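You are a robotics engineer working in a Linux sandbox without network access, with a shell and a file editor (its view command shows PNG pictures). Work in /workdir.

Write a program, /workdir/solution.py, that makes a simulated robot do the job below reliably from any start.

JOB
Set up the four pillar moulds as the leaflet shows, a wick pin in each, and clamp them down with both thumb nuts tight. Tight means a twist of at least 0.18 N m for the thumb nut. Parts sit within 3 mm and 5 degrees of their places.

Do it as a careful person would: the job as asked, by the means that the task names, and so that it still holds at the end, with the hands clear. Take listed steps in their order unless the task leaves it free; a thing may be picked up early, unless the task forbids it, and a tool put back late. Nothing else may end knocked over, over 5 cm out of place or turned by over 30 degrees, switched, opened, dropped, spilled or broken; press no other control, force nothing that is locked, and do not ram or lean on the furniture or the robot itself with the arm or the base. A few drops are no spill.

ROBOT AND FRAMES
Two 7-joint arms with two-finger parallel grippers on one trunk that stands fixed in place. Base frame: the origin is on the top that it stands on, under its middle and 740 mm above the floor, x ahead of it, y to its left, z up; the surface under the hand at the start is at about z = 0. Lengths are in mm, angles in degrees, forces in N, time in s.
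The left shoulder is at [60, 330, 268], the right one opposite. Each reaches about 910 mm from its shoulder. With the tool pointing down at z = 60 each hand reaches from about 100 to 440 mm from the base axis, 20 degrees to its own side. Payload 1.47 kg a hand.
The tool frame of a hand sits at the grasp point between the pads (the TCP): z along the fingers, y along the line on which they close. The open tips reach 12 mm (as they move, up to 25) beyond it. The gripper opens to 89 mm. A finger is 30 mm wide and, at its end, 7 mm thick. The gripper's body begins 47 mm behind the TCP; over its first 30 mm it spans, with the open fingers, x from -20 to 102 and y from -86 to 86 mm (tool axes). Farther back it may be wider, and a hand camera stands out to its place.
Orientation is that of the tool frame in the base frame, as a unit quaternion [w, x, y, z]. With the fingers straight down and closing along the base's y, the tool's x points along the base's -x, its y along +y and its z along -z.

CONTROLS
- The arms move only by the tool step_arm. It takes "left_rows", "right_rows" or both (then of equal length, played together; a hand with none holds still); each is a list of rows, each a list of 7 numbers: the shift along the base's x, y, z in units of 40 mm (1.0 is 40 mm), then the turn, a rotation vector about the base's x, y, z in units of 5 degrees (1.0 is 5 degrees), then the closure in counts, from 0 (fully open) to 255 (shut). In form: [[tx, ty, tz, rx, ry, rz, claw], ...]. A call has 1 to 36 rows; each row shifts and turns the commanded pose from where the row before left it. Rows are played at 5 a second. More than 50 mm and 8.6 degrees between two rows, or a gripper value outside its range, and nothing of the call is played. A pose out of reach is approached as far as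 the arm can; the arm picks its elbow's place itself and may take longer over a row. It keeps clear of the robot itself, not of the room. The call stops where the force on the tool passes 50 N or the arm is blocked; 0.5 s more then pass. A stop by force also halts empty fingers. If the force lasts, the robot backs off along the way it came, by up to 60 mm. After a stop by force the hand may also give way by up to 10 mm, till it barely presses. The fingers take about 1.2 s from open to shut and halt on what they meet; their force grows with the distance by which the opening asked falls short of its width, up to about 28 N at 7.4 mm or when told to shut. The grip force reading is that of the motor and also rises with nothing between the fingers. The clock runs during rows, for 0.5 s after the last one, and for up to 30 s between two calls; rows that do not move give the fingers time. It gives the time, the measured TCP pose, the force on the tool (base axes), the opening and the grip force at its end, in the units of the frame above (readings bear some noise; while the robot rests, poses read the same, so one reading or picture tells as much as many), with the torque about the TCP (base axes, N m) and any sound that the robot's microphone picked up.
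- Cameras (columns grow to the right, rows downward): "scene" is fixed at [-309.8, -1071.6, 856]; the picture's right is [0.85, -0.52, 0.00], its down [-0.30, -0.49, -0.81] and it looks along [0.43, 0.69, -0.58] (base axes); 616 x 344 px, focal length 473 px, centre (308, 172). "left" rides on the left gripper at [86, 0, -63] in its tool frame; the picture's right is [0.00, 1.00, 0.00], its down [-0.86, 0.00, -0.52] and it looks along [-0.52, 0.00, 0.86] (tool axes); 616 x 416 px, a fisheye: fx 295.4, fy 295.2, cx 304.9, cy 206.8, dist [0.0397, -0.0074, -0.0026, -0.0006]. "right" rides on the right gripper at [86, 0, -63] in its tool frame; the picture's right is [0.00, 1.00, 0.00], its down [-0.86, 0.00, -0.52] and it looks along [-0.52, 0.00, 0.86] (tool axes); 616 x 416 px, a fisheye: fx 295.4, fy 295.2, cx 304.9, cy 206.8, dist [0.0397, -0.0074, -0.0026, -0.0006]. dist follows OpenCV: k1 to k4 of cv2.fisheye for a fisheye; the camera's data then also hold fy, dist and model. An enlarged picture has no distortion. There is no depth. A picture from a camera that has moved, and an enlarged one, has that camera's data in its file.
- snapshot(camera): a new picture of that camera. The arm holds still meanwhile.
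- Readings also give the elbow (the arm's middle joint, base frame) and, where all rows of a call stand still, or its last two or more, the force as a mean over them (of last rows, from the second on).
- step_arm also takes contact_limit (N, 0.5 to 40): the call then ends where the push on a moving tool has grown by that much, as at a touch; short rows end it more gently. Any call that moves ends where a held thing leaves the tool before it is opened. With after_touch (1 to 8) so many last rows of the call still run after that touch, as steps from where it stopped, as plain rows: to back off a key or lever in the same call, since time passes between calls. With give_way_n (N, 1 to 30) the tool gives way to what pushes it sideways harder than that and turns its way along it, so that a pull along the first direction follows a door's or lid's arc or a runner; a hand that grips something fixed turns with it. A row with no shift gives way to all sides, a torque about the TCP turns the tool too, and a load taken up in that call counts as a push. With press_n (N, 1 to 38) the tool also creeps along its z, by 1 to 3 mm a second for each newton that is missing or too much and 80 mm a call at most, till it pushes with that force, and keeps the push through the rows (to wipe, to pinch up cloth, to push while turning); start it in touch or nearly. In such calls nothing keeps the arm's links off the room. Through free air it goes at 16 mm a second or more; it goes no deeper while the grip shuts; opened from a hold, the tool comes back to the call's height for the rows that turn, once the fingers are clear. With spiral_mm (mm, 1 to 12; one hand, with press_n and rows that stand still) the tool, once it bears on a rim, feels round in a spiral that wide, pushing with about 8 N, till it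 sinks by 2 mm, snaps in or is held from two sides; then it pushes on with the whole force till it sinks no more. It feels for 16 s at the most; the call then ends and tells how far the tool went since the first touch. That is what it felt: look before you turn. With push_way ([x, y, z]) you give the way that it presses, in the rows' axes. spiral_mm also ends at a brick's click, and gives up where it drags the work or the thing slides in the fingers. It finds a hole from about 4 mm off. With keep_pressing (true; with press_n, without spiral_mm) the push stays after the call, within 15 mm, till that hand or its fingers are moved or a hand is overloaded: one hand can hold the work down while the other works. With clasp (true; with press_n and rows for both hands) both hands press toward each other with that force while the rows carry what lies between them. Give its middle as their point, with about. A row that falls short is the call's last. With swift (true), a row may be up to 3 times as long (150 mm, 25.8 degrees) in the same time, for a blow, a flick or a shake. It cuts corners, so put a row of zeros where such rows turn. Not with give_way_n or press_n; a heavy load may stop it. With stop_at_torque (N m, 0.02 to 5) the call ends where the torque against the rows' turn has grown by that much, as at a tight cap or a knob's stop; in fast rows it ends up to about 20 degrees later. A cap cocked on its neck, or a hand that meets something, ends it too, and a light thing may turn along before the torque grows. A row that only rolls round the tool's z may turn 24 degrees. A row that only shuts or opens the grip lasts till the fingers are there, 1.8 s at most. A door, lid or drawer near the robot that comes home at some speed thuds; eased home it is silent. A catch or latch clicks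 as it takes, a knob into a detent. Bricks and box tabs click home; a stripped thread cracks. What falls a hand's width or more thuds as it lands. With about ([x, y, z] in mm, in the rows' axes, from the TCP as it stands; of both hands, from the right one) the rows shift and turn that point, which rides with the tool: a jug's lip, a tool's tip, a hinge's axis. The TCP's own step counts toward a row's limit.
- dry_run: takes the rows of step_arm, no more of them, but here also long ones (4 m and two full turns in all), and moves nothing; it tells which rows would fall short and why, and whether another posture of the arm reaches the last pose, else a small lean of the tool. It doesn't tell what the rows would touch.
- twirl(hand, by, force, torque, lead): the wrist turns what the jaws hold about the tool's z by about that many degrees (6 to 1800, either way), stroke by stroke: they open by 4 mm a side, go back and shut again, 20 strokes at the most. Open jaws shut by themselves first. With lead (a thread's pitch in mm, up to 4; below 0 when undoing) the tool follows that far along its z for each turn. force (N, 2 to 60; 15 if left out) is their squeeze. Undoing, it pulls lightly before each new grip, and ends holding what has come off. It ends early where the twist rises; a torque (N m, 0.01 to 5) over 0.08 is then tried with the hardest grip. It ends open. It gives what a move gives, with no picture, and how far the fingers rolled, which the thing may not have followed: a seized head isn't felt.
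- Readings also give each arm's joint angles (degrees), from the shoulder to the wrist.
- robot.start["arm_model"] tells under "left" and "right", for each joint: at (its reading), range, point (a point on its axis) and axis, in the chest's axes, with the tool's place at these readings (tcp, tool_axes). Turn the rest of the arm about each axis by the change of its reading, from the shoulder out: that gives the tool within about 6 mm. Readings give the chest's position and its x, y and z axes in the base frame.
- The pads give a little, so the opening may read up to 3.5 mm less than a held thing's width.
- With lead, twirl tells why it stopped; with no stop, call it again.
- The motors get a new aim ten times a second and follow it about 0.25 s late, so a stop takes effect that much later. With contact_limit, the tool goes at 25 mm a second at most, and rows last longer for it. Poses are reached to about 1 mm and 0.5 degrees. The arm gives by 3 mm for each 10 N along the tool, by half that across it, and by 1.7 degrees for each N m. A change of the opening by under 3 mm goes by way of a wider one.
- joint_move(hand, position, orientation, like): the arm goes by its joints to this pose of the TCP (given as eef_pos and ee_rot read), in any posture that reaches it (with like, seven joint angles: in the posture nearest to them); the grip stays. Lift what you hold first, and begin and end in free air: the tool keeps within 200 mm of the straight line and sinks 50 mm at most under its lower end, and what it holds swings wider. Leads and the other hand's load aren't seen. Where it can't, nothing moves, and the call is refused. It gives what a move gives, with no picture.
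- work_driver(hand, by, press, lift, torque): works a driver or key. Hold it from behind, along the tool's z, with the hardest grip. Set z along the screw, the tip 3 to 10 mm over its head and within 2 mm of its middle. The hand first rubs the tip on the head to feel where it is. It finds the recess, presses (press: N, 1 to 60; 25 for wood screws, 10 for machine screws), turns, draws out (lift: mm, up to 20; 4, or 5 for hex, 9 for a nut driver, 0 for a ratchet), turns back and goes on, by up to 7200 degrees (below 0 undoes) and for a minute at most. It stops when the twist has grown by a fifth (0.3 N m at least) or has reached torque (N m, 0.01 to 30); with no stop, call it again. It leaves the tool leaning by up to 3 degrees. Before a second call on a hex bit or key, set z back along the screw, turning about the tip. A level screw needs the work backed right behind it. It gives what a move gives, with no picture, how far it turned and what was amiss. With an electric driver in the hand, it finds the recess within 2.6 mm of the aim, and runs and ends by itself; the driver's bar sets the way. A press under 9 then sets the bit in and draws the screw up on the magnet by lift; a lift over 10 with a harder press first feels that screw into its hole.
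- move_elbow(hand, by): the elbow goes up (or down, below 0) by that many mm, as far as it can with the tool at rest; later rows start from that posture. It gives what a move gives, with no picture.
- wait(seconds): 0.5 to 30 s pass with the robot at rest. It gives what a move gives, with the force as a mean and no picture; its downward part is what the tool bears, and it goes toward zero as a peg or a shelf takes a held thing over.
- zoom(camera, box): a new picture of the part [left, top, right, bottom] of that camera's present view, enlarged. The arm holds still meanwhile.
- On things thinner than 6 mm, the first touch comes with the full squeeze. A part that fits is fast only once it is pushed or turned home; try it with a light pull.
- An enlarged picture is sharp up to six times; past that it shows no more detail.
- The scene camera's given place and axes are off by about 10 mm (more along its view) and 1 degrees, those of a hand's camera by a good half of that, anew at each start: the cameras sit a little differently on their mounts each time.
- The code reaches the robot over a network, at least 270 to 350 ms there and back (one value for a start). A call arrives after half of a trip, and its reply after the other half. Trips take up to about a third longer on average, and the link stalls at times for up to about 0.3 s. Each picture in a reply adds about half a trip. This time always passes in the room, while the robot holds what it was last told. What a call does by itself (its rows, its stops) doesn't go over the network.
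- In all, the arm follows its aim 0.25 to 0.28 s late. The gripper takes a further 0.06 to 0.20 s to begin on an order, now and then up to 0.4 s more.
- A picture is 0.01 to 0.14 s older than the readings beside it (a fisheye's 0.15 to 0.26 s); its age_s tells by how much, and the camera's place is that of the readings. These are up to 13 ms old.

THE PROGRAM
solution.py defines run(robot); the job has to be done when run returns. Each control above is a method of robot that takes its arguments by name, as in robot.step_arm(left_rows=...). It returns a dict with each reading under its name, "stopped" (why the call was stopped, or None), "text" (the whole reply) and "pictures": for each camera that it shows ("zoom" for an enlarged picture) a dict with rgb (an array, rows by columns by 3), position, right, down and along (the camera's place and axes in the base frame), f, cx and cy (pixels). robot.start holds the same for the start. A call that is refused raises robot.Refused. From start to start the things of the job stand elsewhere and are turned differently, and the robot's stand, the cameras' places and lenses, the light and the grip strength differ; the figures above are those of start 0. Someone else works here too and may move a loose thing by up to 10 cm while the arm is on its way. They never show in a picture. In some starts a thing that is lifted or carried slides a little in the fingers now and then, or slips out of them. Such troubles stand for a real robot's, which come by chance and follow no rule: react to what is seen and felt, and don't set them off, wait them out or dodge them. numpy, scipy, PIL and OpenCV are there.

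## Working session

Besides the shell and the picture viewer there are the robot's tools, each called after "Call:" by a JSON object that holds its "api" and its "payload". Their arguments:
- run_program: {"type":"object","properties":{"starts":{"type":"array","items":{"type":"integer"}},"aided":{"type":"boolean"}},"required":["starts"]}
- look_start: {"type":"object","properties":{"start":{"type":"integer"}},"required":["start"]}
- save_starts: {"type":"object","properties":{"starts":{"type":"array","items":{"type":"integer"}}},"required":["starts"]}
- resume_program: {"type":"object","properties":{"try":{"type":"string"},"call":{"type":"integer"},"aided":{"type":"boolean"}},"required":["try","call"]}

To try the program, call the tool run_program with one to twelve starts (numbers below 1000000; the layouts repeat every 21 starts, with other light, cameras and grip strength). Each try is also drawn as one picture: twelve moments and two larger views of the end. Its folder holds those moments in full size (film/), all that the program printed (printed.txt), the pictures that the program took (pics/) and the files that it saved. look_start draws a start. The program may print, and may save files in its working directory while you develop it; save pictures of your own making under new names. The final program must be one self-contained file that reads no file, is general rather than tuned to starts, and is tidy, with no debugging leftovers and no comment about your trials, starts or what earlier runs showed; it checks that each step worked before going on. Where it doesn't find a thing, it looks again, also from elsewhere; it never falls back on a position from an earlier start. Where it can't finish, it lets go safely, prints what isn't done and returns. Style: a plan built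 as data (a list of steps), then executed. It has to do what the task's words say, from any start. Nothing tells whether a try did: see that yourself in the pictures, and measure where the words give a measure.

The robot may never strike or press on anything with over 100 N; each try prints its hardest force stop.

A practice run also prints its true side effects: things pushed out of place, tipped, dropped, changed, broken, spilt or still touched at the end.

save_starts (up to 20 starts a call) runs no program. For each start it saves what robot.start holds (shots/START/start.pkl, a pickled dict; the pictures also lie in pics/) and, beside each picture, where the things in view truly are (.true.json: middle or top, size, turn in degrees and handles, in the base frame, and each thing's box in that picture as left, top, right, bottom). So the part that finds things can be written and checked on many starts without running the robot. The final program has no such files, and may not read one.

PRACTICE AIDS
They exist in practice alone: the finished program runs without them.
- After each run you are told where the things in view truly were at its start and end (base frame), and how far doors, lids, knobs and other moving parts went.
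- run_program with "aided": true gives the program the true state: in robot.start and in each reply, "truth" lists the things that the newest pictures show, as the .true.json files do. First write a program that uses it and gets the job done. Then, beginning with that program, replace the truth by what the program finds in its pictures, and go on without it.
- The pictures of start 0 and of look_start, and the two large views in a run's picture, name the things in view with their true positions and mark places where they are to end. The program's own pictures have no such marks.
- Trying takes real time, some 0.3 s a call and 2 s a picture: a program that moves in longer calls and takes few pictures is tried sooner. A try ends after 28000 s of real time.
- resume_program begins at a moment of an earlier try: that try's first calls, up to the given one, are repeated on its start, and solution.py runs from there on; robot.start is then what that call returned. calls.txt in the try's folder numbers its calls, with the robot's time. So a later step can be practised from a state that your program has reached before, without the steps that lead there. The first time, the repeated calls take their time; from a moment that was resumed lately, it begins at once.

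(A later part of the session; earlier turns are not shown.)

```bash
cd /workdir && cat > dev/wound.py <<'E'
import glob,sys,numpy as np
for r in sorted(sum([glob.glob(f'runs/{a}*') for a in sys.argv[1:]],[])):
    R=[]
    for l in open(r+'/joints.txt'):
        p=l.split('|'); h=p[0].split(); R.append((int(h[0]),h[3],np.array(p[1].split(),float),np.array(p[2].split(),float),np.array(p[3].split(),float)))
    w=[x for x in R if abs(x[3][0])>135]; lo=min(R,key=lambda x:x[4][2])
    print(r[5:],'J1>135:',len(w),[x[0] for x in w][:8],'lowest elbow',lo[0],lo[1],lo[2],lo[3],lo[4])
E
python3 dev/wound.py 033 031; awk '$1>=308 && $1<=333' runs/033_start171/joints.txt | cut -c1-110
```

```text
031_start147 J1>135: 15 [477, 478, 479, 509, 510, 511, 512, 513] lowest elbow 24 right [ 111. -109.  327.] [ -0. -95.  33. 141.  37. 107.  12.] [-236. -297.  285.]
031_start148 J1>135: 0 [] lowest elbow 157 left [269. 250. 321.] [-46. -92.  25. 150.  40. 101. -28.] [-127.  102.  308.]
031_start152 J1>135: 0 [] lowest elbow 94 right [ 242. -120.  175.] [-28. -82.  58. 152.  58.  97.  98.] [-171. -157.  338.]
031_start153 J1>135: 12 [324, 340, 341, 342, 388, 389, 390, 391] lowest elbow 95 right [ 275. -151.  178.] [-35. -78.  57. 151.  55.  94. 100.] [-143. -133.  356.]
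031_start154 J1>135: 14 [209, 211, 212, 213, 214, 215, 216, 217] lowest elbow 21 right [ 272. -250.  323.] [-21. -80.  22. 152.  27.  86. -10.] [-194. -214.  365.]
031_start158 J1>135: 0 [] lowest elbow 55 left [272. 248. 321.] [-24. -81.  24. 152.  28.  88. -12.] [-188.  195.  361.]
031_start160 J1>135: 0 [] lowest elbow 63 left [112. 113. 321.] [ 25. -80.  34. 146.  24.  92.  33.] [-206.  426.  359.]
031_start161 J1>135: 0 [] lowest elbow 93 right [ 237. -241.  243.] [-36. -81.  35. 154.  36. 102.  55.] [-149. -140.  357.]
031_start163 J1>135: 5 [553, 554, 555, 556, 557] lowest elbow 61 left [110. 109. 319.] [ 25. -81.  35. 145.  25.  92.  33.] [-210.  420.  361.]
031_start165 J1>135: 0 [] lowest elbow 59 left [270. 248. 323.] [-22. -81.  23. 152.  27.  87. -10.] [-194.  205.  362.]
031_start167 J1>135: 0 [] lowest elbow 94 right [ 184. -122.  178.] [-12. -85.  53. 157.  53.  98. 100.] [-216. -230.  325.]
031_start170 J1>135: 1 [533] lowest elbow 25 right [ 111. -110.  323.] [ 26. -80.  34. 145.  24.  92.  33.] [-202. -427.  363.]
033_start14 J1>135: 0 [] lowest elbow 59 left [110. 108. 323.] [ 24. -80.  34. 145.  25.  92.  32.] [-208.  421.  360.]
033_start147 J1>135: 0 [] lowest elbow 604 left [224. 175. 142.] [-15. -78.  54. 165.  52.  87.  67.] [-200.  213.  362.]
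033_start171 J1>135: 5 [319, 320, 321, 322, 323] lowest elbow 57 left [268. 250. 319.] [-24. -82.  23. 152.  28.  88. -12.] [-189.  195.  356.]
033_start172 J1>135: 0 [] lowest elbow 418 right [ 264. -265.  139.] [-38. -79.  53. 167.  52.  87.  62.] [-136. -121.  354.]
033_start173 J1>135: 24 [282, 283, 284, 690, 692, 694, 695, 696] lowest elbow 710 left [341. 324. 163.] [ -96.   93.  120.  152.  -64.  106. -160.] [ 76. 628. 278.]
033_start174 J1>135: 0 [] lowest elbow 97 right [ 274. -150.  182.] [-35. -78.  57. 151.  55.  94. 100.] [-144. -134.  354.]
033_start175 J1>135: 12 [208, 210, 211, 212, 213, 214, 215, 216] lowest elbow 59 left [111. 110. 319.] [  5. -94.  35. 144.  36. 103.  16.] [-236.  326.  293.]
033_start176 J1>135: 7 [614, 615, 616, 617, 618, 619, 620] lowest elbow 59 left [271. 249. 319.] [-21. -81.  23. 153.  27.  86. -10.] [-193.  210.  363.]
033_start177 J1>135: 0 [] lowest elbow 57 left [270. 248. 319.] [-19. -80.  22. 153.  26.  85.  -8.] [-198.  220.  367.]
033_start178 J1>135: 0 [] lowest elbow 25 right [ 112. -112.  321.] [ 24. -81.  34. 146.  25.  93.  32.] [-211. -419.  357.]
033_start179 J1>135: 0 [] lowest elbow 446 right [ 272. -250.  324.] [-22. -80.  23. 152.  27.  87. -11.] [-191. -202.  362.]
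033_start180 J1>135: 2 [604, 605] lowest elbow 94 right [ 217. -142.  180.] [-27. -91.  53. 155.  56. 106.  95.] [-184. -160.  292.]
308 553 step_arm left | 372 174 104 | 90 -23 -64 150 -30 45 161 | 108 422 547 | -0 0 0 w5 | 
309 554 step_arm left | 373 173 103 | 90 -22 -65 149 -30 45 160 | 109 422 547 | -0 -1 -0 w5 | 
310 555 step_arm left | 374 174 103 | 90 -22 -65 149 -30 45 160 | 107 420 548 | -1 -0 -1 w5 | 
311 556 step_arm left | 374 174 103 | 90 -22 -64 149 -30 45 161 | 110 419 550 | -1 -0 -0 w5 | 
312 558 step_arm left | 374 173 94 | 91 -20 -66 150 -29 43 160 | 110 405 551 | 0 1 1 w5 | stopped in row 6 (le
313 560 step_arm left | 374 173 94 | 91 -20 -66 150 -28 43 160 | 108 409 554 | -1 0 1 w15 | 
314 562 step_arm left | 373 176 170 | 83 -31 -53 144 -29 60 162 | 89 461 536 | 0 -1 -1 w15 | 
317 569 step_arm left | 435 85 176 | 126 -32 -85 125 -37 63 82 | 190 421 521 | 0 1 0 w19 | 
318 570 move_elbow left | 435 85 176 | 120 -12 -84 127 -15 55 66 | 133 349 557 | -0 -1 -1 w19 | 
319 574 step_arm left | 482 -35 178 | 165 -44 -106 98 -44 74 -11 | 282 337 470 | 0 -0 0 w19 | 
320 576 move_elbow left | 482 -35 178 | 174 -31 -123 100 -28 65 -20 | 238 304 505 | -1 0 -0 w19 | 
321 578 step_arm left | 492 -94 177 | 175 -67 -92 82 -67 91 -52 | 334 299 382 | -0 0 -0 w19 | 
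322 579 step_arm left | 492 -94 182 | 176 -65 -93 82 -65 91 -52 | 331 300 388 | 0 -0 -0 w19 | 
323 580 step_arm left | 494 -93 196 | 175 -63 -93 81 -63 90 -53 | 326 303 397 | -1 -1 0 w19 | 
325 584 step_arm left | 529 283 259 | 110 -56 -74 109 -53 91 -18 | 187 530 449 | 0 -0 0 w19 | 
326 586 move_elbow left | 529 282 258 | 94 -13 -83 113 -13 69 -46 | 118 385 554 | -1 0 0 w19 | 
327 590 step_arm left | 394 554 325 | 38 -33 -55 116 -26 85 -2 | -18 446 530 | -0 0 -0 w19 | 
328 593 step_arm left | 199 700 377 | 10 -36 -55 106 -29 96 28 | -78 400 520 | 1 0 -1 w19 | 
329 595 move_elbow left | 199 700 377 | -36 -17 -27 108 -8 88 8 | 8 325 560 | 1 0 1 w19 | 
330 596 step_arm left | 198 701 381 | -36 -17 -28 107 -8 89 8 | 11 326 561 | -0 -1 1 w19 | 
331 597 step_arm left | 201 699 379 | -36 -17 -27 107 -8 88 8 | 11 326 561 | -0 0 0 w19 | 
332 599 joint_move left | 199 700 380 | -74 -15 4 108 1 87 -1 | 56 302 565 | -0 -0 -1 w19 | 
```

```bash
cd /workdir && ls && wc -l src/*.py
```

```text
__pycache__
bak
data
dev
pics
runs
shots
solution.py
src
start0
   155 src/a_geometry.py
   253 src/b_kit.py
    42 src/c_hand.py
   252 src/d_vision.py
   262 src/e_arm.py
   328 src/f_survey.py
   316 src/g_scene.py
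   314 src/h_hands.py
    77 src/i_survey.py
   432 src/j_job.py
    86 src/k_plan.py
  2517 total
```

```bash
cd /workdir && cat src/h_hands.py
```

```text
# --------------------------------------------------- carrying and setting down

MIRROR = {"left": 1, "right": -1}
SAFE_Z = 118.0       # finger tips at this height pass over every loose part
PIN_SWING = 2.3      # from the camera, a pin's disc that has swung farther looks just like one that has slid


class Unclear(Trouble):
    """A picture does not tell how a part sits in the fingers."""


class Astray(Trouble):
    """A part is not where it was thought to be."""

    def __init__(self, part, how="is not where it was"):
        super().__init__(f"the {part} {how}")
        self.part = part


def rest_pose(side):
    return tool_pose([200, 700 * MIRROR[side], 380], -110 * MIRROR[side])


class Hands:
    """Both arms, one at work and the other out of the way, and what the working one holds."""

    def __init__(self, robot, scene):
        self.link, self.scene = Link(robot), scene
        self.arms = {side: Arm(self.link, side) for side in SIDES}
        self.arm = None
        self.load = self.hold = None       # the part in the hand, and its pose in the tool frame
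        self.failed = []                   # the grasps that were tried in vain

    @property
    def side(self):
        return self.arm and self.arm.side

    def unfold(self):
        """Bring both arms from wherever they are to their rest poses."""
        for arm in self.arms.values():
            arm.move(Pose([*arm.pose.at[:2], max(arm.pose.at[2], 360)], arm.pose.axes))
        waiting = [side for side in SIDES[::-1] if not self.arms[side].jump(rest_pose(side))]
        if not all(self.arms[side].jump(rest_pose(side)) for side in waiting):
            raise Trouble("the arms found no way to their rest poses")

    def park(self):
        """Take the working arm out of the way, and leave it in an easy posture."""
        arm = self.arm
        if arm and (not self.try_travel(rest_pose(arm.side)) or arm.is_wound_up(15)):
            self.rise(380)
            if not arm.jump(rest_pose(arm.side)) and apart(arm.pose.at, rest_pose(arm.side).at) > 20:
                raise Trouble(f"the {arm.side} arm found no way aside")
        self.arm = None

    def use(self, side):
        if self.arm is not self.arms[side] or self.arm.is_wound_up(55):
            log("park", self.arm and (self.arm.side, self.arm.reading("joint angles")), quiet=self.arm is not self.arms[side])
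            self.park()
        self.arm = self.arms[side]

    def step_out(self):
        """Draw the hand and its load out from under the mast's bracket, if they are there."""
        pose = self.arm.pose
        aside = way_out(pose, pose.apply(self.body()))
        if aside is not None and aside.any():
            self.arm.move(pose.shifted(2 * UP), pose.shifted(2 * UP + aside), stride=8)

    def lift(self, by):
        """Lift the load a little, and tell whether it came; one that is caught on something is set back."""
        start = self.arm.pose
        self.arm.move(start.shifted(UP * by), stride=by / 2)
        caught = self.arm.reading("ft_force")[2] < (-6 if self.load.kind == "bar" else -4)
        log("lift", self.arm.pose.at - start.at, self.arm.reading("ft_force"), quiet=not caught)
        if caught:
            self.arm.move(start, stride=3)
        return not caught

    def rise(self, height):
        """Go straight up."""
        self.step_out()
        pose = self.arm.pose
        if pose.at[2] < height:
            self.arm.play(self.arm.rows_along([pose.shifted(UP * min(20, height - pose.at[2]))], 10))
            outward = (pose.at - SHOULDER[self.side]) * [1, 1, 0]
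            at = pose.at + unit(outward) * 20 * (np.linalg.norm(outward) < 150)
            self.arm.play(self.arm.rows_along([Pose([*at[:2], height], pose.axes)]))

    def withdraw(self):
        """Lift the hand clear; fingers that hold no known load are first opened a little."""
        if self.arm:
            if self.load is None and self.arm.claw > 250:
                self.arm.set_fingers(min(self.arm.opening + 14, FULL_OPENING))
            self.rise(250 if self.load else 200)

    def body(self):
        """Points all over the hand and its load, in the tool frame."""
        points = hand_points(round(max(self.arm.opening, FULL_OPENING - CLAW_STEP * self.arm.claw)), 10)
        return np.vstack([points, self.hold.apply(surface(self.load.hulls(), 8))]) if self.load else points

    def route(self, goal, onward=()):
        """A clear way to a pose from which the arm can go on through the `onward` poses; empty if there is none."""
        arm = self.arm
        for poses in islice(routes(self.scene, arm.side, arm.pose, goal, self.body(), self.load), 4):
            if arm.reaches([*poses[::1 + len(poses) // (28 - len(onward))], *poses[-2:], *onward]):
                return poses
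        return []

    def try_travel(self, goal, onward=()):
        """Go to a pose if there is a way, in legs short enough to keep the elbow from drifting far."""
        poses = self.route(goal, onward)
        for leg in np.array_split(poses, len(poses) // 16 + 1) if poses else ():
            self.arm.move(*leg)
            self.arm.lift_elbow()
        return bool(poses)

    def travel(self, goal):
        if not self.try_travel(goal):
            raise Trouble(f"the {self.arm.side} arm found no route")

    def look_at(self, points, yaws, height=75.0):
        """An enlarged picture of these points from above, with the first of the tool yaws that will do; or None."""
        side = self.arm.side
        self.arm.aim_fingers(FULL_OPENING)
        middle = np.array([*(points.min(axis=0) + points.max(axis=0))[:2] / 2, max(points[:, 2].max() + height, 175)])
        middle += unit((middle - SHOULDER[side]) * [1, 1, 0]) * max(INNER_REACH - apart(middle, SHOULDER[side]), 0)
        for yaw in yaws:
            goal = tool_pose(middle + turn_z(yaw) @ [15, 0, 0], yaw)
            if 8 < spin(side, goal) < 352 and self.scene.room(goal.apply(self.body()), self.scene.blocks()) > 10 \
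                    and self.try_travel(goal):
                return self.arm.zoom(points)
        return None

    def sight(self, part, pick, least):
        """Find a part under the hand anew; gives the view and the pose for the grip, moved along with the part."""
        view = self.arm.snapshot()
        freedoms, spans = (ways(pick, "y"), [2]) if part.kind == "bar" else (FLAT, [5, 5])
        found = fit(part.shape, part.pose, [view], freedoms, spans, self.scene.blocks_near(part, part.pose.at))
        log("see", part, found.pose.at - part.pose.at, found.quality, view=view, items=[(part.shape, found.pose)])
        if found.share < 0.15:       # it is hidden from here
            return view, pick
        if found.quality < least:
            raise Astray(part)
        if found.quality > 0.5:
            pick, part.pose = pick.shifted(found.pose.at - part.pose.at), found.pose
        return view, pick

    def approach(self, options):
        """Go over the part by the first of the grasps that the arm can carry through, and give that one."""
        options = sorted(options, key=lambda grasp: grasp.cost + 15 * sum(map(grasp.is_like, self.failed)))
        first = options[0].side
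        for grasp in [*[option for option in options if option.side == first][:5], *options[:12]]:
            self.use(grasp.side)
            self.arm.aim_fingers(open_width(grasp.part, grasp.play))
            lowest = grasp.pick.apply(self.body())[:, 2].min()
            onward = [grasp.pick.shifted(grasp.aside), grasp.pick][not grasp.aside.any():]
            if grasp.drop:
                onward += [*arc(grasp.side, grasp.pick, grasp.drop, 230, 0)[::6], grasp.drop.shifted(UP * 90), grasp.drop]
            if self.try_travel(grasp.pick.shifted(grasp.aside + UP * (max(SAFE_Z, grasp.part.top + 10) - lowest)), onward):
                log("==", grasp.part, grasp.side, grasp.cost, np.linalg.norm(grasp.aside), tool_yaw(grasp.pick), 180 - grasp.pick.lean, self.link.readings["time"], self.arm.reading("joint angles").round())
                return grasp
        return None

    def take(self, grasp, review, least):
        """Take a part from the pose over it, if it shows there with the `least` quality; `review` is given that view."""
        part, arm = grasp.part, self.arm
        self.failed.append(grasp)
        view, pick = self.sight(part, grasp.pick, least)
        review(view, part)
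        over = grasp.aside + UP * (part.top + 8 - pick.apply(self.body())[:, 2].min())
        if arm.pose.at[2] > (pick.at + over)[2] + 30:
            arm.move(pick.shifted(over))
            _, pick = self.sight(part, pick, 0.6 * least)
        arm.settle(pick.shifted(over), 0.7)
        if grasp.aside.any() and arm.feel(pick.shifted(grasp.aside + UP), 6) or arm.feel(pick, 6):
            log("bump", arm.pose.at - pick.at, arm.reading("ft_force"))
            if arm.pose.at[2] > pick.at[2] + 2.5 or apart(arm.pose.at, pick.at) > 4:
                raise Astray(part)
            arm.move(arm.pose.shifted(0.5 * UP))
        arm.settle(Pose([*pick.at[:2], arm.pose.at[2]], pick.axes), 1.1)
        arm.set_fingers(0)
        log("grip", arm.opening, arm.reading("finger_force"), arm.pose.at - pick.at, arm.reading("ft_force"))
        if abs(arm.opening + 1.2 - part.width) > 3.2:
            raise Astray(part)
        self.load, self.hold = part, part.hold_in(arm.pose)
        self.step_out()
        if not self.lift(12):
            self.let_go()
            raise Astray(part, "is caught on something")
        self.failed.pop()

    @property
    def load_pose(self):
        return self.arm.pose @ self.hold

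    def holds_on(self):
        return self.arm.opening > self.load.width - 4

    def measure_load(self):
        """Find how the part sits in the fingers now, as it may have slid.  Of the bar, too little shows for that."""
        part, points = self.load, self.load.outline(self.load_pose)
        if not self.holds_on():
            raise Astray(part)
        if part.kind == "bar":
            return
        view = self.arm.zoom(np.vstack([points, points - UP * 14]))
        view.open_pixels = view.frame_mask()
        tool, shape = view.tool, HELD_PIN_SHAPE if part.kind == "pin" else part.shape
        pads, across = tool.apply(UP * 12), tool.axes[:, 1]
        names = {"pin": "zy", "nut": "zyY"}.get(part.kind, "zyYx")     # what the picture can tell apart

        def attempt(names, slide, rock, span):
            pose = Pose(pads - UP * slide, turn(across * rock)) @ (tool @ self.hold).shifted(-pads)
            freedoms = dict(z=SHIFT_Z, y=ways(tool, "y")[0], x=ways(tool, "x")[0], Y=turning(across, pads, pose))
            spans = dict(z=span, y=0.2 * span * (part.kind == "pin"), x=0.6 * span, Y=span)
            return fit(shape, pose, [view], [freedoms[name] for name in names], [spans[name] for name in names], guesses=3)

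        if part.kind == "pin":
            found = attempt("yY", 0, 0, 5)
            hold = tool.inverse() @ found.pose
            log("swing", hold.at - self.hold.at, found.quality, view=view, items=[(shape, found.pose)])
            if found.quality > 0.6 and -7 < hold.at[0] - self.hold.at[0] < PIN_SWING:
                self.hold = hold
                return
        slides = [slide for slide in (0, 7, 14, 21, 28) if slide <= part.height * 0.8 + 4]
        fits = [attempt(names, 0, 0, 0)]
        if fits[0].quality < 0.85:
            fits += [attempt(names, slide, 0, 5) for slide in slides]
        if max(found.quality for found in fits) < (0.5 if part.kind == "pin" else 0.85):
            fits += [attempt("zyY" if part.kind == "pin" else names, slide, rock, 5)
                     for slide in slides[:2] for rock in (0, 8, -8)]
        found = max(fits, key=lambda found: found.quality - 0.06 * min(np.linalg.norm(found.pose.at - fits[0].pose.at), 1.4))
        log("hold", (tool.inverse() @ found.pose).at - self.hold.at, turn_between(self.hold.axes, (tool.inverse() @ found.pose).axes), fits[0].quality, found.quality, view=view, items=[(shape, found.pose)])
        if found.quality >= 0.5:
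            self.hold = tool.inverse() @ found.pose
        if found.quality < 0.5 or part.kind == "pin":
            raise Unclear(f"the {part} does not sit well in the fingers")

    def look_past_load(self, points):
        """An enlarged picture of these points, with the load blanked from it."""
        view = self.arm.zoom(points)
        view.blank(view.open_pixels, self.load.hulls(), self.load_pose)
        return view

    def tool_for(self, seat, like):
        """The tool pose near `like` that brings the load upright onto a seat."""
        held = like @ self.hold
        axes = turn(unit(np.cross(held.axes[:, 2], UP)) * held.lean) @ held.axes
        if self.load.kind == "bar":
            axes = turn_z(held.yaw + wrap(2 * (seat.yaw - held.yaw)) / 2)
        return Pose(seat.at, axes) @ self.hold.inverse()

    def let_go(self):
        """Open the fingers and draw them off the load, first sideways if it leans on one of them."""
        part, arm = self.load, self.arm
        part.pose, self.load = self.load_pose, None
        rolled = abs(arm.pose.axes[2, 1]) > 0.3
        start = arm.pose.shifted(-arm.pose.axes[:, 2] * [22, 22, 8] * rolled)
        arm.set_fingers(open_width(part, 2 if rolled else 5))
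        clear = start.shifted(UP * (part.top + 6 - start.apply(self.body())[:, 2].min()))
        arm.play(arm.rows_along([start, clear][not rolled:], 3 if rolled else 12) + [[0, 0, 0.6, 0, 0, 0, arm.claw]])

    def resting(self, spot, axes):
        """The pose in which a tool of this orientation brings its load down on a spot of the table."""
        load = Pose(0 * UP, axes) @ self.hold
        fingers = np.vstack([hand_points(open_width(self.load, play), 5) for play in (0, 3)]) @ axes[2]
        low = min(self.load.outline(load)[:, 2].min(), fingers.min() - 1.2)
        return Pose([*(spot - load.apply(UP * self.load.height / 2))[:2], -low], axes)

    def put_aside(self, taker=None):
        """Set the load down on a free spot of the table; if not upright, then so that it can be righted from there."""
        part, scene, side = self.load, self.scene, self.side
        body, blocks = self.hold.apply(surface(part.hulls(), 8)), scene.blocks([part])

        def can_be_righted(quarters):
            return any(grasp.cost < QUARTER_COST * quarters - 25 for grasp in grasps(scene, part, None, (40, 50), side))

        def drops(spot, quarters, axes, choosy):
            tools = [self.resting(spot, turn_z(yaw) @ axes) for yaw in range(0, 360, 10)]
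            fall = tools[0].apply(body)[:, 2].min()
            tools = [tool for tool in tools if fall < (9 if choosy else 20) and scene.room(tool.apply(body) + UP, blocks) > 15]
            for tool, _ in sorted(rated(scene, part, side, tools, 3, spot), key=lambda option: option[1])[::4]:
                part.pose = (tool @ self.hold).shifted(-UP * fall)
                if not (choosy and quarters) or can_be_righted(quarters):
                    yield spot, tool

        for choosy, (quarters, axes) in product((True, False), landings(part, self.hold)):
            options = (islice(drops(spot, quarters, axes, choosy), 2) for spot in free_spots(scene, part, side, taker or side))
            for spot, drop in islice(chain.from_iterable(options), 8):
                if self.try_travel(drop.shifted(UP * 65), [drop]):
                    return self.lower_onto(spot, drop)
        raise Trouble(f"there is no place to put the {part} down")

    def lower_onto(self, spot, drop):
        part, arm = self.load, self.arm
        try:
            self.measure_load()
        except Unclear:
            pass                                  # it is let down by touch all the same
        options = [turn_z(tool_yaw(drop)) @ axes for _, axes in landings(part, self.hold)]
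        options = [axes for axes in options if np.linalg.norm(turn_between(axes, drop.axes)) < 12] or [drop.axes]
        down = self.resting(spot, options[0])
        arm.move(down.shifted(UP * 30), stride=25)
        arm.settle(down.shifted(UP * 30), 0.8)
        standing = part.outline(down @ self.hold)[:, 2].min() < 0.5 or part.kind == "bar"
        arm.feel(down.shifted(-UP * (down.apply(hand_points(round(part.width), 5))[:, 2].min() + 1) * standing), 4, 2.5)
        log("down", arm.pose.at - down.at, part.outline(self.load_pose)[:, 2].min(), arm.reading("ft_force"))
        if not self.holds_on():
            raise Astray(part)
        self.let_go()
        part.pose = part.pose.shifted(-UP * part.outline(part.pose)[:, 2].min())
        if part.kind == "bar" or part.upright:       # it settles on its underside
            part.pose = Pose((part.pose.at if part.upright else part.middle) * [1, 1, 0], turn_z(part.pose.yaw))
```

```bash
cd /workdir && cat src/j_job.py
```

```text
# ----------------------------------------------------------------- the steps

SUPPORT = {"pin": "foot", "tube": "foot", "cap": "tube"}
TIGHT = 0.28         # N m, well over the 0.18 that count as tight
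AWKWARD = 45.0       # rather than by a grasp of this cost, a part goes to its seat by way of a free spot
SEATED = 2.2         # a part that is no higher than this over its seat is home


def sits_on(pose, seat, slack=1.0):
    """Whether a part at this pose is down on a seat, which may have been pushed along a little."""
    over = pose.at[2] - seat.at[2]
    return max(apart(pose.at, seat.at) / 6, over / SEATED, -over / 3.6, pose.lean / 3.5) < slack


class Job:
    """The state of the work, and the actions that the plan's steps name."""

    def __init__(self, robot):
        self.scene = Scene()
        self.hands = Hands(robot, self.scene)
        self.filled = {}         # the part in each place, by its kind and that place
        self.lost = []           # parts that have to be found again
        self.vouched = []        # parts that were studied closely during this step

    def seat(self, kind, place):
        along = 0 if kind == "bar" else place if kind == "nut" else RECESS_AT[place]
        return self.scene.plate.pose @ Pose([along, 0, SEAT_Z[kind]])

    def loose(self):
        return [part for part in self.scene.parts if part not in self.filled.values() and part is not self.hands.load]

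    def exposed(self):
        """The parts that no other covers."""
        stacks = {place: part for (_, place), part in self.filled.items()}
        return self.loose() + list(stacks.values())

    def vacate(self, part):
        self.filled = {key: other for key, other in self.filled.items() if other is not part}

    def move_plate(self, pose):
        change = pose @ self.scene.plate.pose.inverse()
        for part in [self.scene.plate, *self.filled.values()]:
            part.pose = change @ part.pose

    def move_stud(self, along, at):
        """Take the plate to lie with one stud at this place, and the other as near to its own as can be."""
        direction = unit((at - self.scene.plate.pose.apply([-along, 0, 0])) * [1, 1, 0]) * np.sign(along)
        self.move_plate(Pose(at * [1, 1, 0] - along * direction, turn_z(heading(direction))))

    def presence(self, part, views, span=3):
        """How well a part shows where it is thought to be; 1 if these views do not show that place."""
        freedoms = [*FLAT, TURN_Z] if part.kind in ("plate", "bar") or not part.upright else FLAT
        found = fit(part.shape, part.pose, nearest_views(views, part.pose, 3), freedoms, [span, span, 1][:len(freedoms)],
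                    self.scene.blocks([part]) + ROBOT_BLOCKS)
        return found.quality if found.share > 0.5 else 1.0

    def review(self, view, target):
        """Make sure that the parts round one that is about to be taken have not been moved."""
        for part in self.loose():
            if part is not target and part not in self.vouched and apart(part.pose.at, target.pose.at) < 180:
                quality = self.presence(part, [view])
                log("review", part, quality, quiet=quality > 0.5, view=view if quality < 0.5 else None, items=[(part.shape, part.pose)])
                if quality < 0.25:
                    raise Astray(part)

    # -- finding again

    def study(self, part, distant=()):
        """Look closely at a part from several sides to see just how it lies; tells whether it is there at all."""
        hands, side = self.hands, side_for(part.middle)
        points, along = part.outline(part.pose), np.concatenate(part.hulls())[:, 0]
        if part.kind == "bar":
            looks = [(points[along * end > 90], part.pose.yaw + flank * np.array([90, 60, 120, 30, 150]))
                     for end, flank in ((-1, 1), (1, 1), (1, -1), (-1, -1))]
        else:
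            looks = [(points, heading(part.middle - SHOULDER[side]) + angle + np.array([0, 25, -25]))
                     for angle in np.array([60, 180, 300]) + (0, 40, -40)[self.vouched.count(part) % 3]]
        close, wide = [], []
        for points, yaws in looks:
            hands.use(side)
            view = hands.look_at(np.vstack([points + 12, points - 12]), yaws, 140)
            if view:
                close.append(view)
                wide.append(hands.arm.snapshot())
        views = close if len(close) > 1 else close + nearest_views(distant, part.pose)
        found = lie_of(part, views, self.scene.blocks_near(part, part.middle))
        for view in close:
            log("study", part, found.pose.at, found.pose.yaw, found.pose.lean, found.quality, found.share, view=view, items=[(part.shape, found.pose)])
        lying = part.kind in ("pin", "tube") and found.pose.lean > 20        # other straight edges may pass for that
        if found.quality < SURE + 0.12 * lying or found.share < (0.2 if part.kind == "bar" else 0.5) \
                or part.kind in RINGS and not has_its_colour(part, found.pose, views):
            return False
        part.pose = found.pose
        self.vouched.append(part)
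        self.scene.carve(wide)
        self.scene.clutter.forget([Block(part.middle, 30, 0)] if part.kind == "bar" else part.blocks())
        return True

    def search(self, part, views, free, tried):
        """Study the places where a part may be, but for those `tried` before; tells whether it was found."""
        was, known = part.pose, [other for other in self.scene.parts if other not in self.lost]
        stayed = part in self.filled.values() or self.presence(part, views) > 0.35
        for poses in (lambda: [was] * stayed, lambda: likely_poses(part, views, known, free)[:4]):
            for part.pose in poses():
                if all(name != str(part) or np.linalg.norm(at - part.middle) > 10 for name, at in tried):
                    if self.study(part, views) and not any(other.coincides(part) for other in known):
                        if np.linalg.norm(part.middle - part.middle_at(was)) > 4 or part.pose.lean > 6:
                            self.vacate(part)
                        return True
                    tried.append((str(part), part.middle))
        part.pose = was
        return False

    def follow_plate(self, views):
        """Find the plate anew, in case it has been pushed along with all that stands on it."""
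        plate = self.scene.plate
        poses = [plate.pose] + [pose for pose, *_ in guesses(plate, views, True) if abs(wrap(pose.yaw - plate.pose.yaw)) < 90]
        fits = [fit(PLATE_OUTLINE, pose, nearest_views(views, plate.pose), ways(pose, *"xyZ"), spans, guesses=3)
                for pose in poses for spans in ([4, 4, 1], [24, 16, 6])]
        found = max(fits, key=lambda found: found.quality - 0.002 * apart(found.pose.at, plate.pose.at))
        shift = np.linalg.norm(plate.outline(found.pose) - plate.outline(plate.pose), axis=1).max()
        log("plate", found.pose.at, found.pose.yaw, fits[0].quality, found.quality, found.points, shift)
        if found.quality > SURE and found.points > 150 and shift > 4:
            self.move_plate(found.pose)

    def look_again(self):
        """Find the parts that have gone astray, and any other that is no longer in its place."""
        scene, views, tried = self.scene, [], []
        for twist, count in ((0, 4), (35, 16), (-35, 16)):
            views += station_views(self.hands, twist, self.lost[0].middle, count)
            self.follow_plate(views)
            self.lost += [part for part in self.exposed() if part not in self.lost and self.presence(part, views) < 0.35]
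            self.lost = [part for part in self.lost if part is not scene.plate]
            log("again", [str(part) for part in self.lost])
            free = (MAP[..., 0] > -100) & (clear_of_leaflet(scene.leaflet, MAP) > 14)
            if twist >= 0:
                free &= scene.clutter.distance(MAP) > 2
            for part in list(self.lost):
                if self.search(part, views, free, tried) or part in self.filled.values():
                    self.lost.remove(part)
            if not self.lost:
                return
        raise Stuck(f"the {self.lost[0]} is nowhere to be seen")

    def recover(self, trouble):
        """Get the hand free and the picture of the scene right after something went wrong."""
        hands = self.hands
        if isinstance(trouble, Astray) and trouble.part not in self.lost:
            self.lost.append(trouble.part)
        if hands.load and not hands.holds_on():
            at = hands.load_pose.at
            hands.load.pose = Pose([*at[:2], self.scene.floor(at)], turn_z(hands.load_pose.yaw))
            self.lost = [hands.load] + [part for part in self.lost if part is not hands.load]
            hands.load = None
        hands.withdraw()
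        if hands.load:
            hands.put_aside()
        if self.lost:
            self.look_again()
        else:
            hands.park()

    # -- fetching

    def take(self, grasp):
        self.hands.take(grasp, self.review, 0.2 if grasp.part in self.vouched else 0.5)

    def fetch(self, kind, colour, seat):
        """Take a loose part of this kind, by a grasp that also suits its seat; gives the tool pose there."""
        hands = self.hands
        parts = [part for part in self.loose() if part.kind == kind and part.colour in (None, colour)]
        for _ in range(8):
            strays = [part for part in self.loose() if self.is_on_plate(part)]
            if strays:
                self.shift(strays)
                continue
            if kind == "bar" and not self.study(parts[0]):
                raise Astray(parts[0])
            tilts = (0,) if kind == "nut" else [tilt for tilt in TILTS if abs(tilt) <= 20]
            options = [[grasp for grasp in grasps(self.scene, part, seat, tilts, hands.side) if grasp.cost < AWKWARD]
                       for part in parts if part.upright]
            options = min(filter(None, options), key=lambda options: options[0].cost, default=None)
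            grasp = options and hands.approach(options)
            if grasp:
                self.take(grasp)
                return grasp.drop
            self.shift(parts, side_for(seat.at))
        raise Trouble(f"no grasp brings the {parts[0]} to its place")

    def is_on_plate(self, part):
        plate = self.scene.plate
        return part is not plate and plate.blocks()[0].beside(part.outline(part.pose)).min() < 0

    def in_the_way(self, part):
        """The neighbours of a part that keep the fingers from it."""
        def has_grasp(gone):
            return bool(grasps(self.scene.without(gone), part, None, TILTS[::2], self.hands.side))

        near = [other for other in self.exposed() if other.kind != "plate" and other is not part
                and min(block.beside(part.middle) for block in other.blocks()) < 130]
        if not near or not has_grasp(near):
            return []
        for other in sorted(near, key=lambda other: (other in self.loose(), -apart(other.middle, part.middle))):
            if has_grasp([one for one in near if one is not other]):
                near.remove(other)
        return near

    def shift(self, parts, taker=None, make_room=True):
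        """Stand one of these parts on a free spot, where it is easier to take; or else one that is in their way."""
        hands = self.hands
        options = [grasps(self.scene, part, None, TILTS, hands.side) for part in parts]
        for choice in sorted(filter(None, options), key=lambda options: options[0].cost):
            grasp = hands.approach(choice)
            if grasp:
                self.take(grasp)
                self.vacate(grasp.part)
                hands.put_aside(taker)
                if not grasp.part.upright and not self.study(grasp.part):
                    raise Astray(grasp.part)
                return
        neighbours = make_room and self.in_the_way(parts[0])
        if not neighbours:
            raise Astray(parts[0], "is out of the fingers' reach")
        self.shift(neighbours, make_room=False)

    def study_studs(self):
        """Look closely at the tops of both studs, and take the plate's place from them."""
        hands = self.hands
        hands.use(side_for(self.scene.of_kind("bar")[0].middle))
        for along in (-STUD_AT, STUD_AT):
            top = self.scene.plate.pose @ Pose([along, 0, STUD_TOP])
            points = top.apply([[10, 10, 0], [-10, -10, 0], [10, -10, -24], [-10, 10, -24]])
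            view = hands.look_at(points, tool_yaw(hands.arm.pose) + np.array([0, 45, -45, 90, -90, 180]), 60)
            found = fit(STUD_SHAPE, top, [view] if view else [], FLAT, [6, 6], guesses=3)
            log("stud", found.pose.at - top.at, found.quality, view=view, items=[(STUD_SHAPE, found.pose)])
            if found.quality < 0.45:
                raise Astray(self.scene.plate)
            self.move_stud(along, found.pose.at)

    # -- setting in

    def find_seat(self, kind, place):
        """The seat's pose, as a picture from over it shows what the part goes into."""
        seat, plate = self.seat(kind, place), self.scene.plate
        if kind == "bar":
            return seat
        support = self.filled.get((SUPPORT.get(kind), place), plate)
        shape, pose = (STUD_SHAPE, seat.shifted(UP * (STUD_TOP - seat.at[2]))) if kind == "nut" else (support.shape, support.pose)
        view = self.hands.look_past_load(Pose([*seat.at[:2], ENTRY_Z[kind]]).apply(36 * np.vstack([np.eye(3), -np.eye(3)]) * [1, 1, 0.5]))
        blocks = [block for block in self.scene.blocks([self.hands.load, support]) if not block.is_under(seat.at)]
        found = fit(shape, pose, [view], FLAT, [6, 6], blocks, guesses=3)
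        log("seat", found.pose.at - pose.at, found.quality, found.points, view=view, items=[(shape, found.pose)])
        if found.quality < 0.45:
            raise Astray(support)
        if kind == "nut":
            self.move_stud(place, found.pose.at)
        elif support is plate:
            self.move_plate(plate.pose.shifted(found.pose.at - pose.at))
        else:
            support.pose = found.pose
            return Pose([*support.pose.at[:2], seat.at[2]], seat.axes)
        return self.seat(kind, place)

    def bring(self, kind, place, drop):
        """Carry the load over its seat and let it down till it touches; gives the seat."""
        hands, arm, seat = self.hands, self.hands.arm, self.seat(kind, place)
        stack = max([ENTRY_Z[kind]] + [block.top for block in self.scene.blocks([hands.load]) if block.is_under(seat.at)])

        def over(height):
            return hands.tool_for(seat, drop).shifted(UP * (height - seat.at[2]))

        high = over(max(stack + 30, 95))          # lower down, a stud may hide the load
        if apart(arm.pose.at, high.at) < 12:
            arm.move(Pose([*arm.pose.at[:2], high.at[2]], arm.pose.axes), high, stride=25)
        else:
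            hands.travel(high)
        hands.measure_load()
        if not rated(self.scene, hands.load, arm.side, [over(seat.at[2] + 1)], 3, seat.at):
            raise Trouble(f"the {hands.load} has slid too far in the fingers")
        arm.move(over(stack + 30))
        seat = self.find_seat(kind, place)
        ready = over(ENTRY_Z[kind] + 4)
        arm.move(over(stack + 27), over(ENTRY_Z[kind] + 20), stride=25)
        if not arm.feel(ready, 5):
            arm.settle(ready)
            log("ready", arm.pose.at - ready.at, turn_between(ready.axes, arm.pose.axes))
            arm.feel(over(seat.at[2] - (30 if kind == "pin" else 6)), 5, 2.5)
        log("touch", arm.pose.at - over(seat.at[2]).at, arm.reading("ft_force"))
        return seat

    def push_home(self, seat, search):
        """Tell whether the load is on its seat, after a light push and, if allowed, a search by touch."""
        hands, arm, kind = self.hands, self.hands.arm, self.hands.load.kind

        def gap():
            return hands.load_pose.at[2] - seat.at[2]

        for _ in range(3):
            if gap() > SEATED / 2 and arm.reading("ft_force")[2] < 5:
                arm.still(4, press_n=8, push_way=[0, 0, -1])
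                log("press", gap(), arm.reading("ft_force"))
        entered = gap() < ENTRY_Z[kind] - SEAT_Z[kind] - 1
        jammed = gap() > (SEATED / 2 if kind == "foot" else SEATED)       # a foot can stick aslant just short of home
        if jammed and (search or entered):
            arm.still(2, press_n=10, spiral_mm=2 if entered else 3, push_way=[0, 0, -1])
            log("spiral", gap(), arm.reading("ft_force"), self.hands.link.readings["stopped"])
        if not hands.holds_on():
            raise Astray(hands.load)
        return -5 < gap() <= (10 if kind == "bar" else SEATED)

    def confirm(self, part, seat):
        """See that a part which was let go stands on its seat."""
        hands, points, views = self.hands, part.outline(seat), []
        blocks = self.scene.blocks_near(part, seat.at)
        for angle, slack in ((0, 0.7), (70, 0.9), (-140, 1)):
            if part.kind == "bar":
                view = hands.look_at(points, [seat.yaw + 90, seat.yaw - 90], 110 + angle / 3) and hands.arm.snapshot()
            else:
                view = hands.look_at(points, [tool_yaw(hands.arm.pose) + angle]) if angle else hands.arm.zoom(points)
            views += [view] if view else []
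            found = fit(part.shape, part.pose, views, [*FLAT, SHIFT_Z, TURN_X, TURN_Y], [4, 4, 3, 0, 0], blocks, 4)
            log("check", found.pose.at - seat.at, found.pose.lean, found.quality, view=view, items=[(part.shape, found.pose)])
            if found.quality > SURE and sits_on(found.pose, seat, slack):
                part.pose = fit(part.shape, seat, views, FLAT, [4, 4], blocks, 3).pose if part.kind != "bar" else seat
                return
        if found.quality < 0.7:
            raise Astray(part)
        part.pose = found.pose
        raise Trouble(f"the {part} is not on its seat")

    def insert(self, kind, place):
        """Fetch a part and put it on its seat, where the hand still holds it; gives the part and the seat."""
        drop = self.fetch(kind, place, self.seat(kind, place))
        part = self.hands.load
        for attempt in range(4):
            seat = self.bring(kind, place, drop)
            if self.push_home(seat, attempt > 0) or not self.hands.lift(8):
                return part, Pose(seat.at, turn_z(self.hands.load_pose.yaw))
        raise Trouble(f"the {part} would not go in")

    def adopt(self, kind, place, slack):
        """Tell whether a loose part turns out to sit in this place, and count it as set in if so."""
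        for part in self.loose():
            if part.kind == kind and part.colour in (None, place) and sits_on(part.pose, self.seat(kind, place), slack):
                self.filled[kind, place] = part
        return (kind, place) in self.filled

    def set_in(self, kind, place):
        """Put a part of this kind in its place."""
        if self.adopt(kind, place, 1):
            return
        if kind == "bar":
            self.study_studs()
        part, seat = self.insert(kind, place)
        self.hands.let_go()
        part.pose = seat
        self.confirm(part, seat)
        self.filled[kind, place] = part

    # -- the nuts

    def gauge(self, place):
        """Find the nut under the open fingers from two sides; gives how far it stands over the bar."""
        arm, nut = self.hands.arm, self.filled["nut", place]
        points = np.vstack([nut.outline(nut.pose) + 5 * way for way in (-1, 1)])
        arm.lift_elbow()
        views = [arm.zoom(points)]
        roll = arm.reading("joint angles")[6] * JOINT_SIGNS[arm.side][6]
        arm.play(arm.rows_along([arm.pose.nudged(TURN_Z * np.copysign(100, roll))]))
        views.append(arm.zoom(points))
        found = fit(nut.shape, nut.pose, views, [*FLAT, SHIFT_Z], [6, 6, 6], guesses=3)
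        for view in views:
            log("gauge", found.pose.at - nut.pose.at, found.pose.at[2], found.quality, view=view, items=[(nut.shape, found.pose)])
        if found.quality < 0.45:
            raise Astray(nut)
        self.move_stud(place, found.pose.at)
        nut.pose = found.pose
        return nut.pose.at[2] - CLAMPED_Z

    def go_to_nut(self, place):
        """Bring the open fingers over a nut on its stud, unless they are round it."""
        hands, nut = self.hands, self.filled["nut", place]
        if not hands.arm or apart(hands.arm.pose.at, nut.pose.at) > 8 or hands.arm.pose.at[2] > nut.top + 30:
            options = grasps(self.scene, nut, None, (0,), hands.side)
            if not options or not hands.approach(options):
                raise Trouble("the fingers cannot get at the nut")
            self.gauge(place)

    def turn_nut(self, place, degrees, **options):
        """Put the fingers round a nut and turn it; tells why that stopped, if it did, and how far it has yet to go."""
        arm, nut = self.hands.arm, self.filled["nut", place]
        grip = grip_pose(nut, Pose(nut.pose.at, turn_z(tool_yaw(arm.pose))), GRIP_Z["nut"], 0)
        arm.feel(grip, 6)
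        arm.settle(grip, 0.5)
        arm.lift_elbow()
        return arm.twirl(degrees, **options) or "", self.gauge(place)

    def screw_on(self, kind, place):
        """Put a nut on its stud and start it on the thread."""
        if self.adopt(kind, place, 3):
            return
        nut, seat = self.insert(kind, place)
        nut.pose, self.hands.load = seat, None
        self.filled[kind, place] = nut
        self.hands.arm.twirl(450)
        self.gauge(place)

    def run_down(self, kind, place):
        """Screw a nut down till it all but meets the bar; alone, it would lever the other end up."""
        self.go_to_nut(place)
        gap = self.filled[kind, place].pose.at[2] - CLAMPED_Z
        for _ in range(8):
            if gap < 1.1:
                return
            stopped, gap = self.turn_nut(place, min(900, 360 * (gap - 0.6) / PITCH))
            bound = "twist" in stopped or "too hard" in stopped
            if bound and gap > 3:
                _, gap = self.turn_nut(place, -400)
            elif bound:
                return
        raise Trouble("the nut does not run down its thread")

    def tighten(self, kind, place):
        self.go_to_nut(place)
        for attempt in range(4):
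            stopped, gap = self.turn_nut(place, 720, torque=TIGHT)
            slipped_at = re.search(r"about ([\d.]+) N m", stopped)
            if gap < 2 and ("torque asked for" in stopped or attempt > 1 and slipped_at and float(slipped_at[1]) > 0.21):
                return
        raise Trouble("the nut does not come tight")
```

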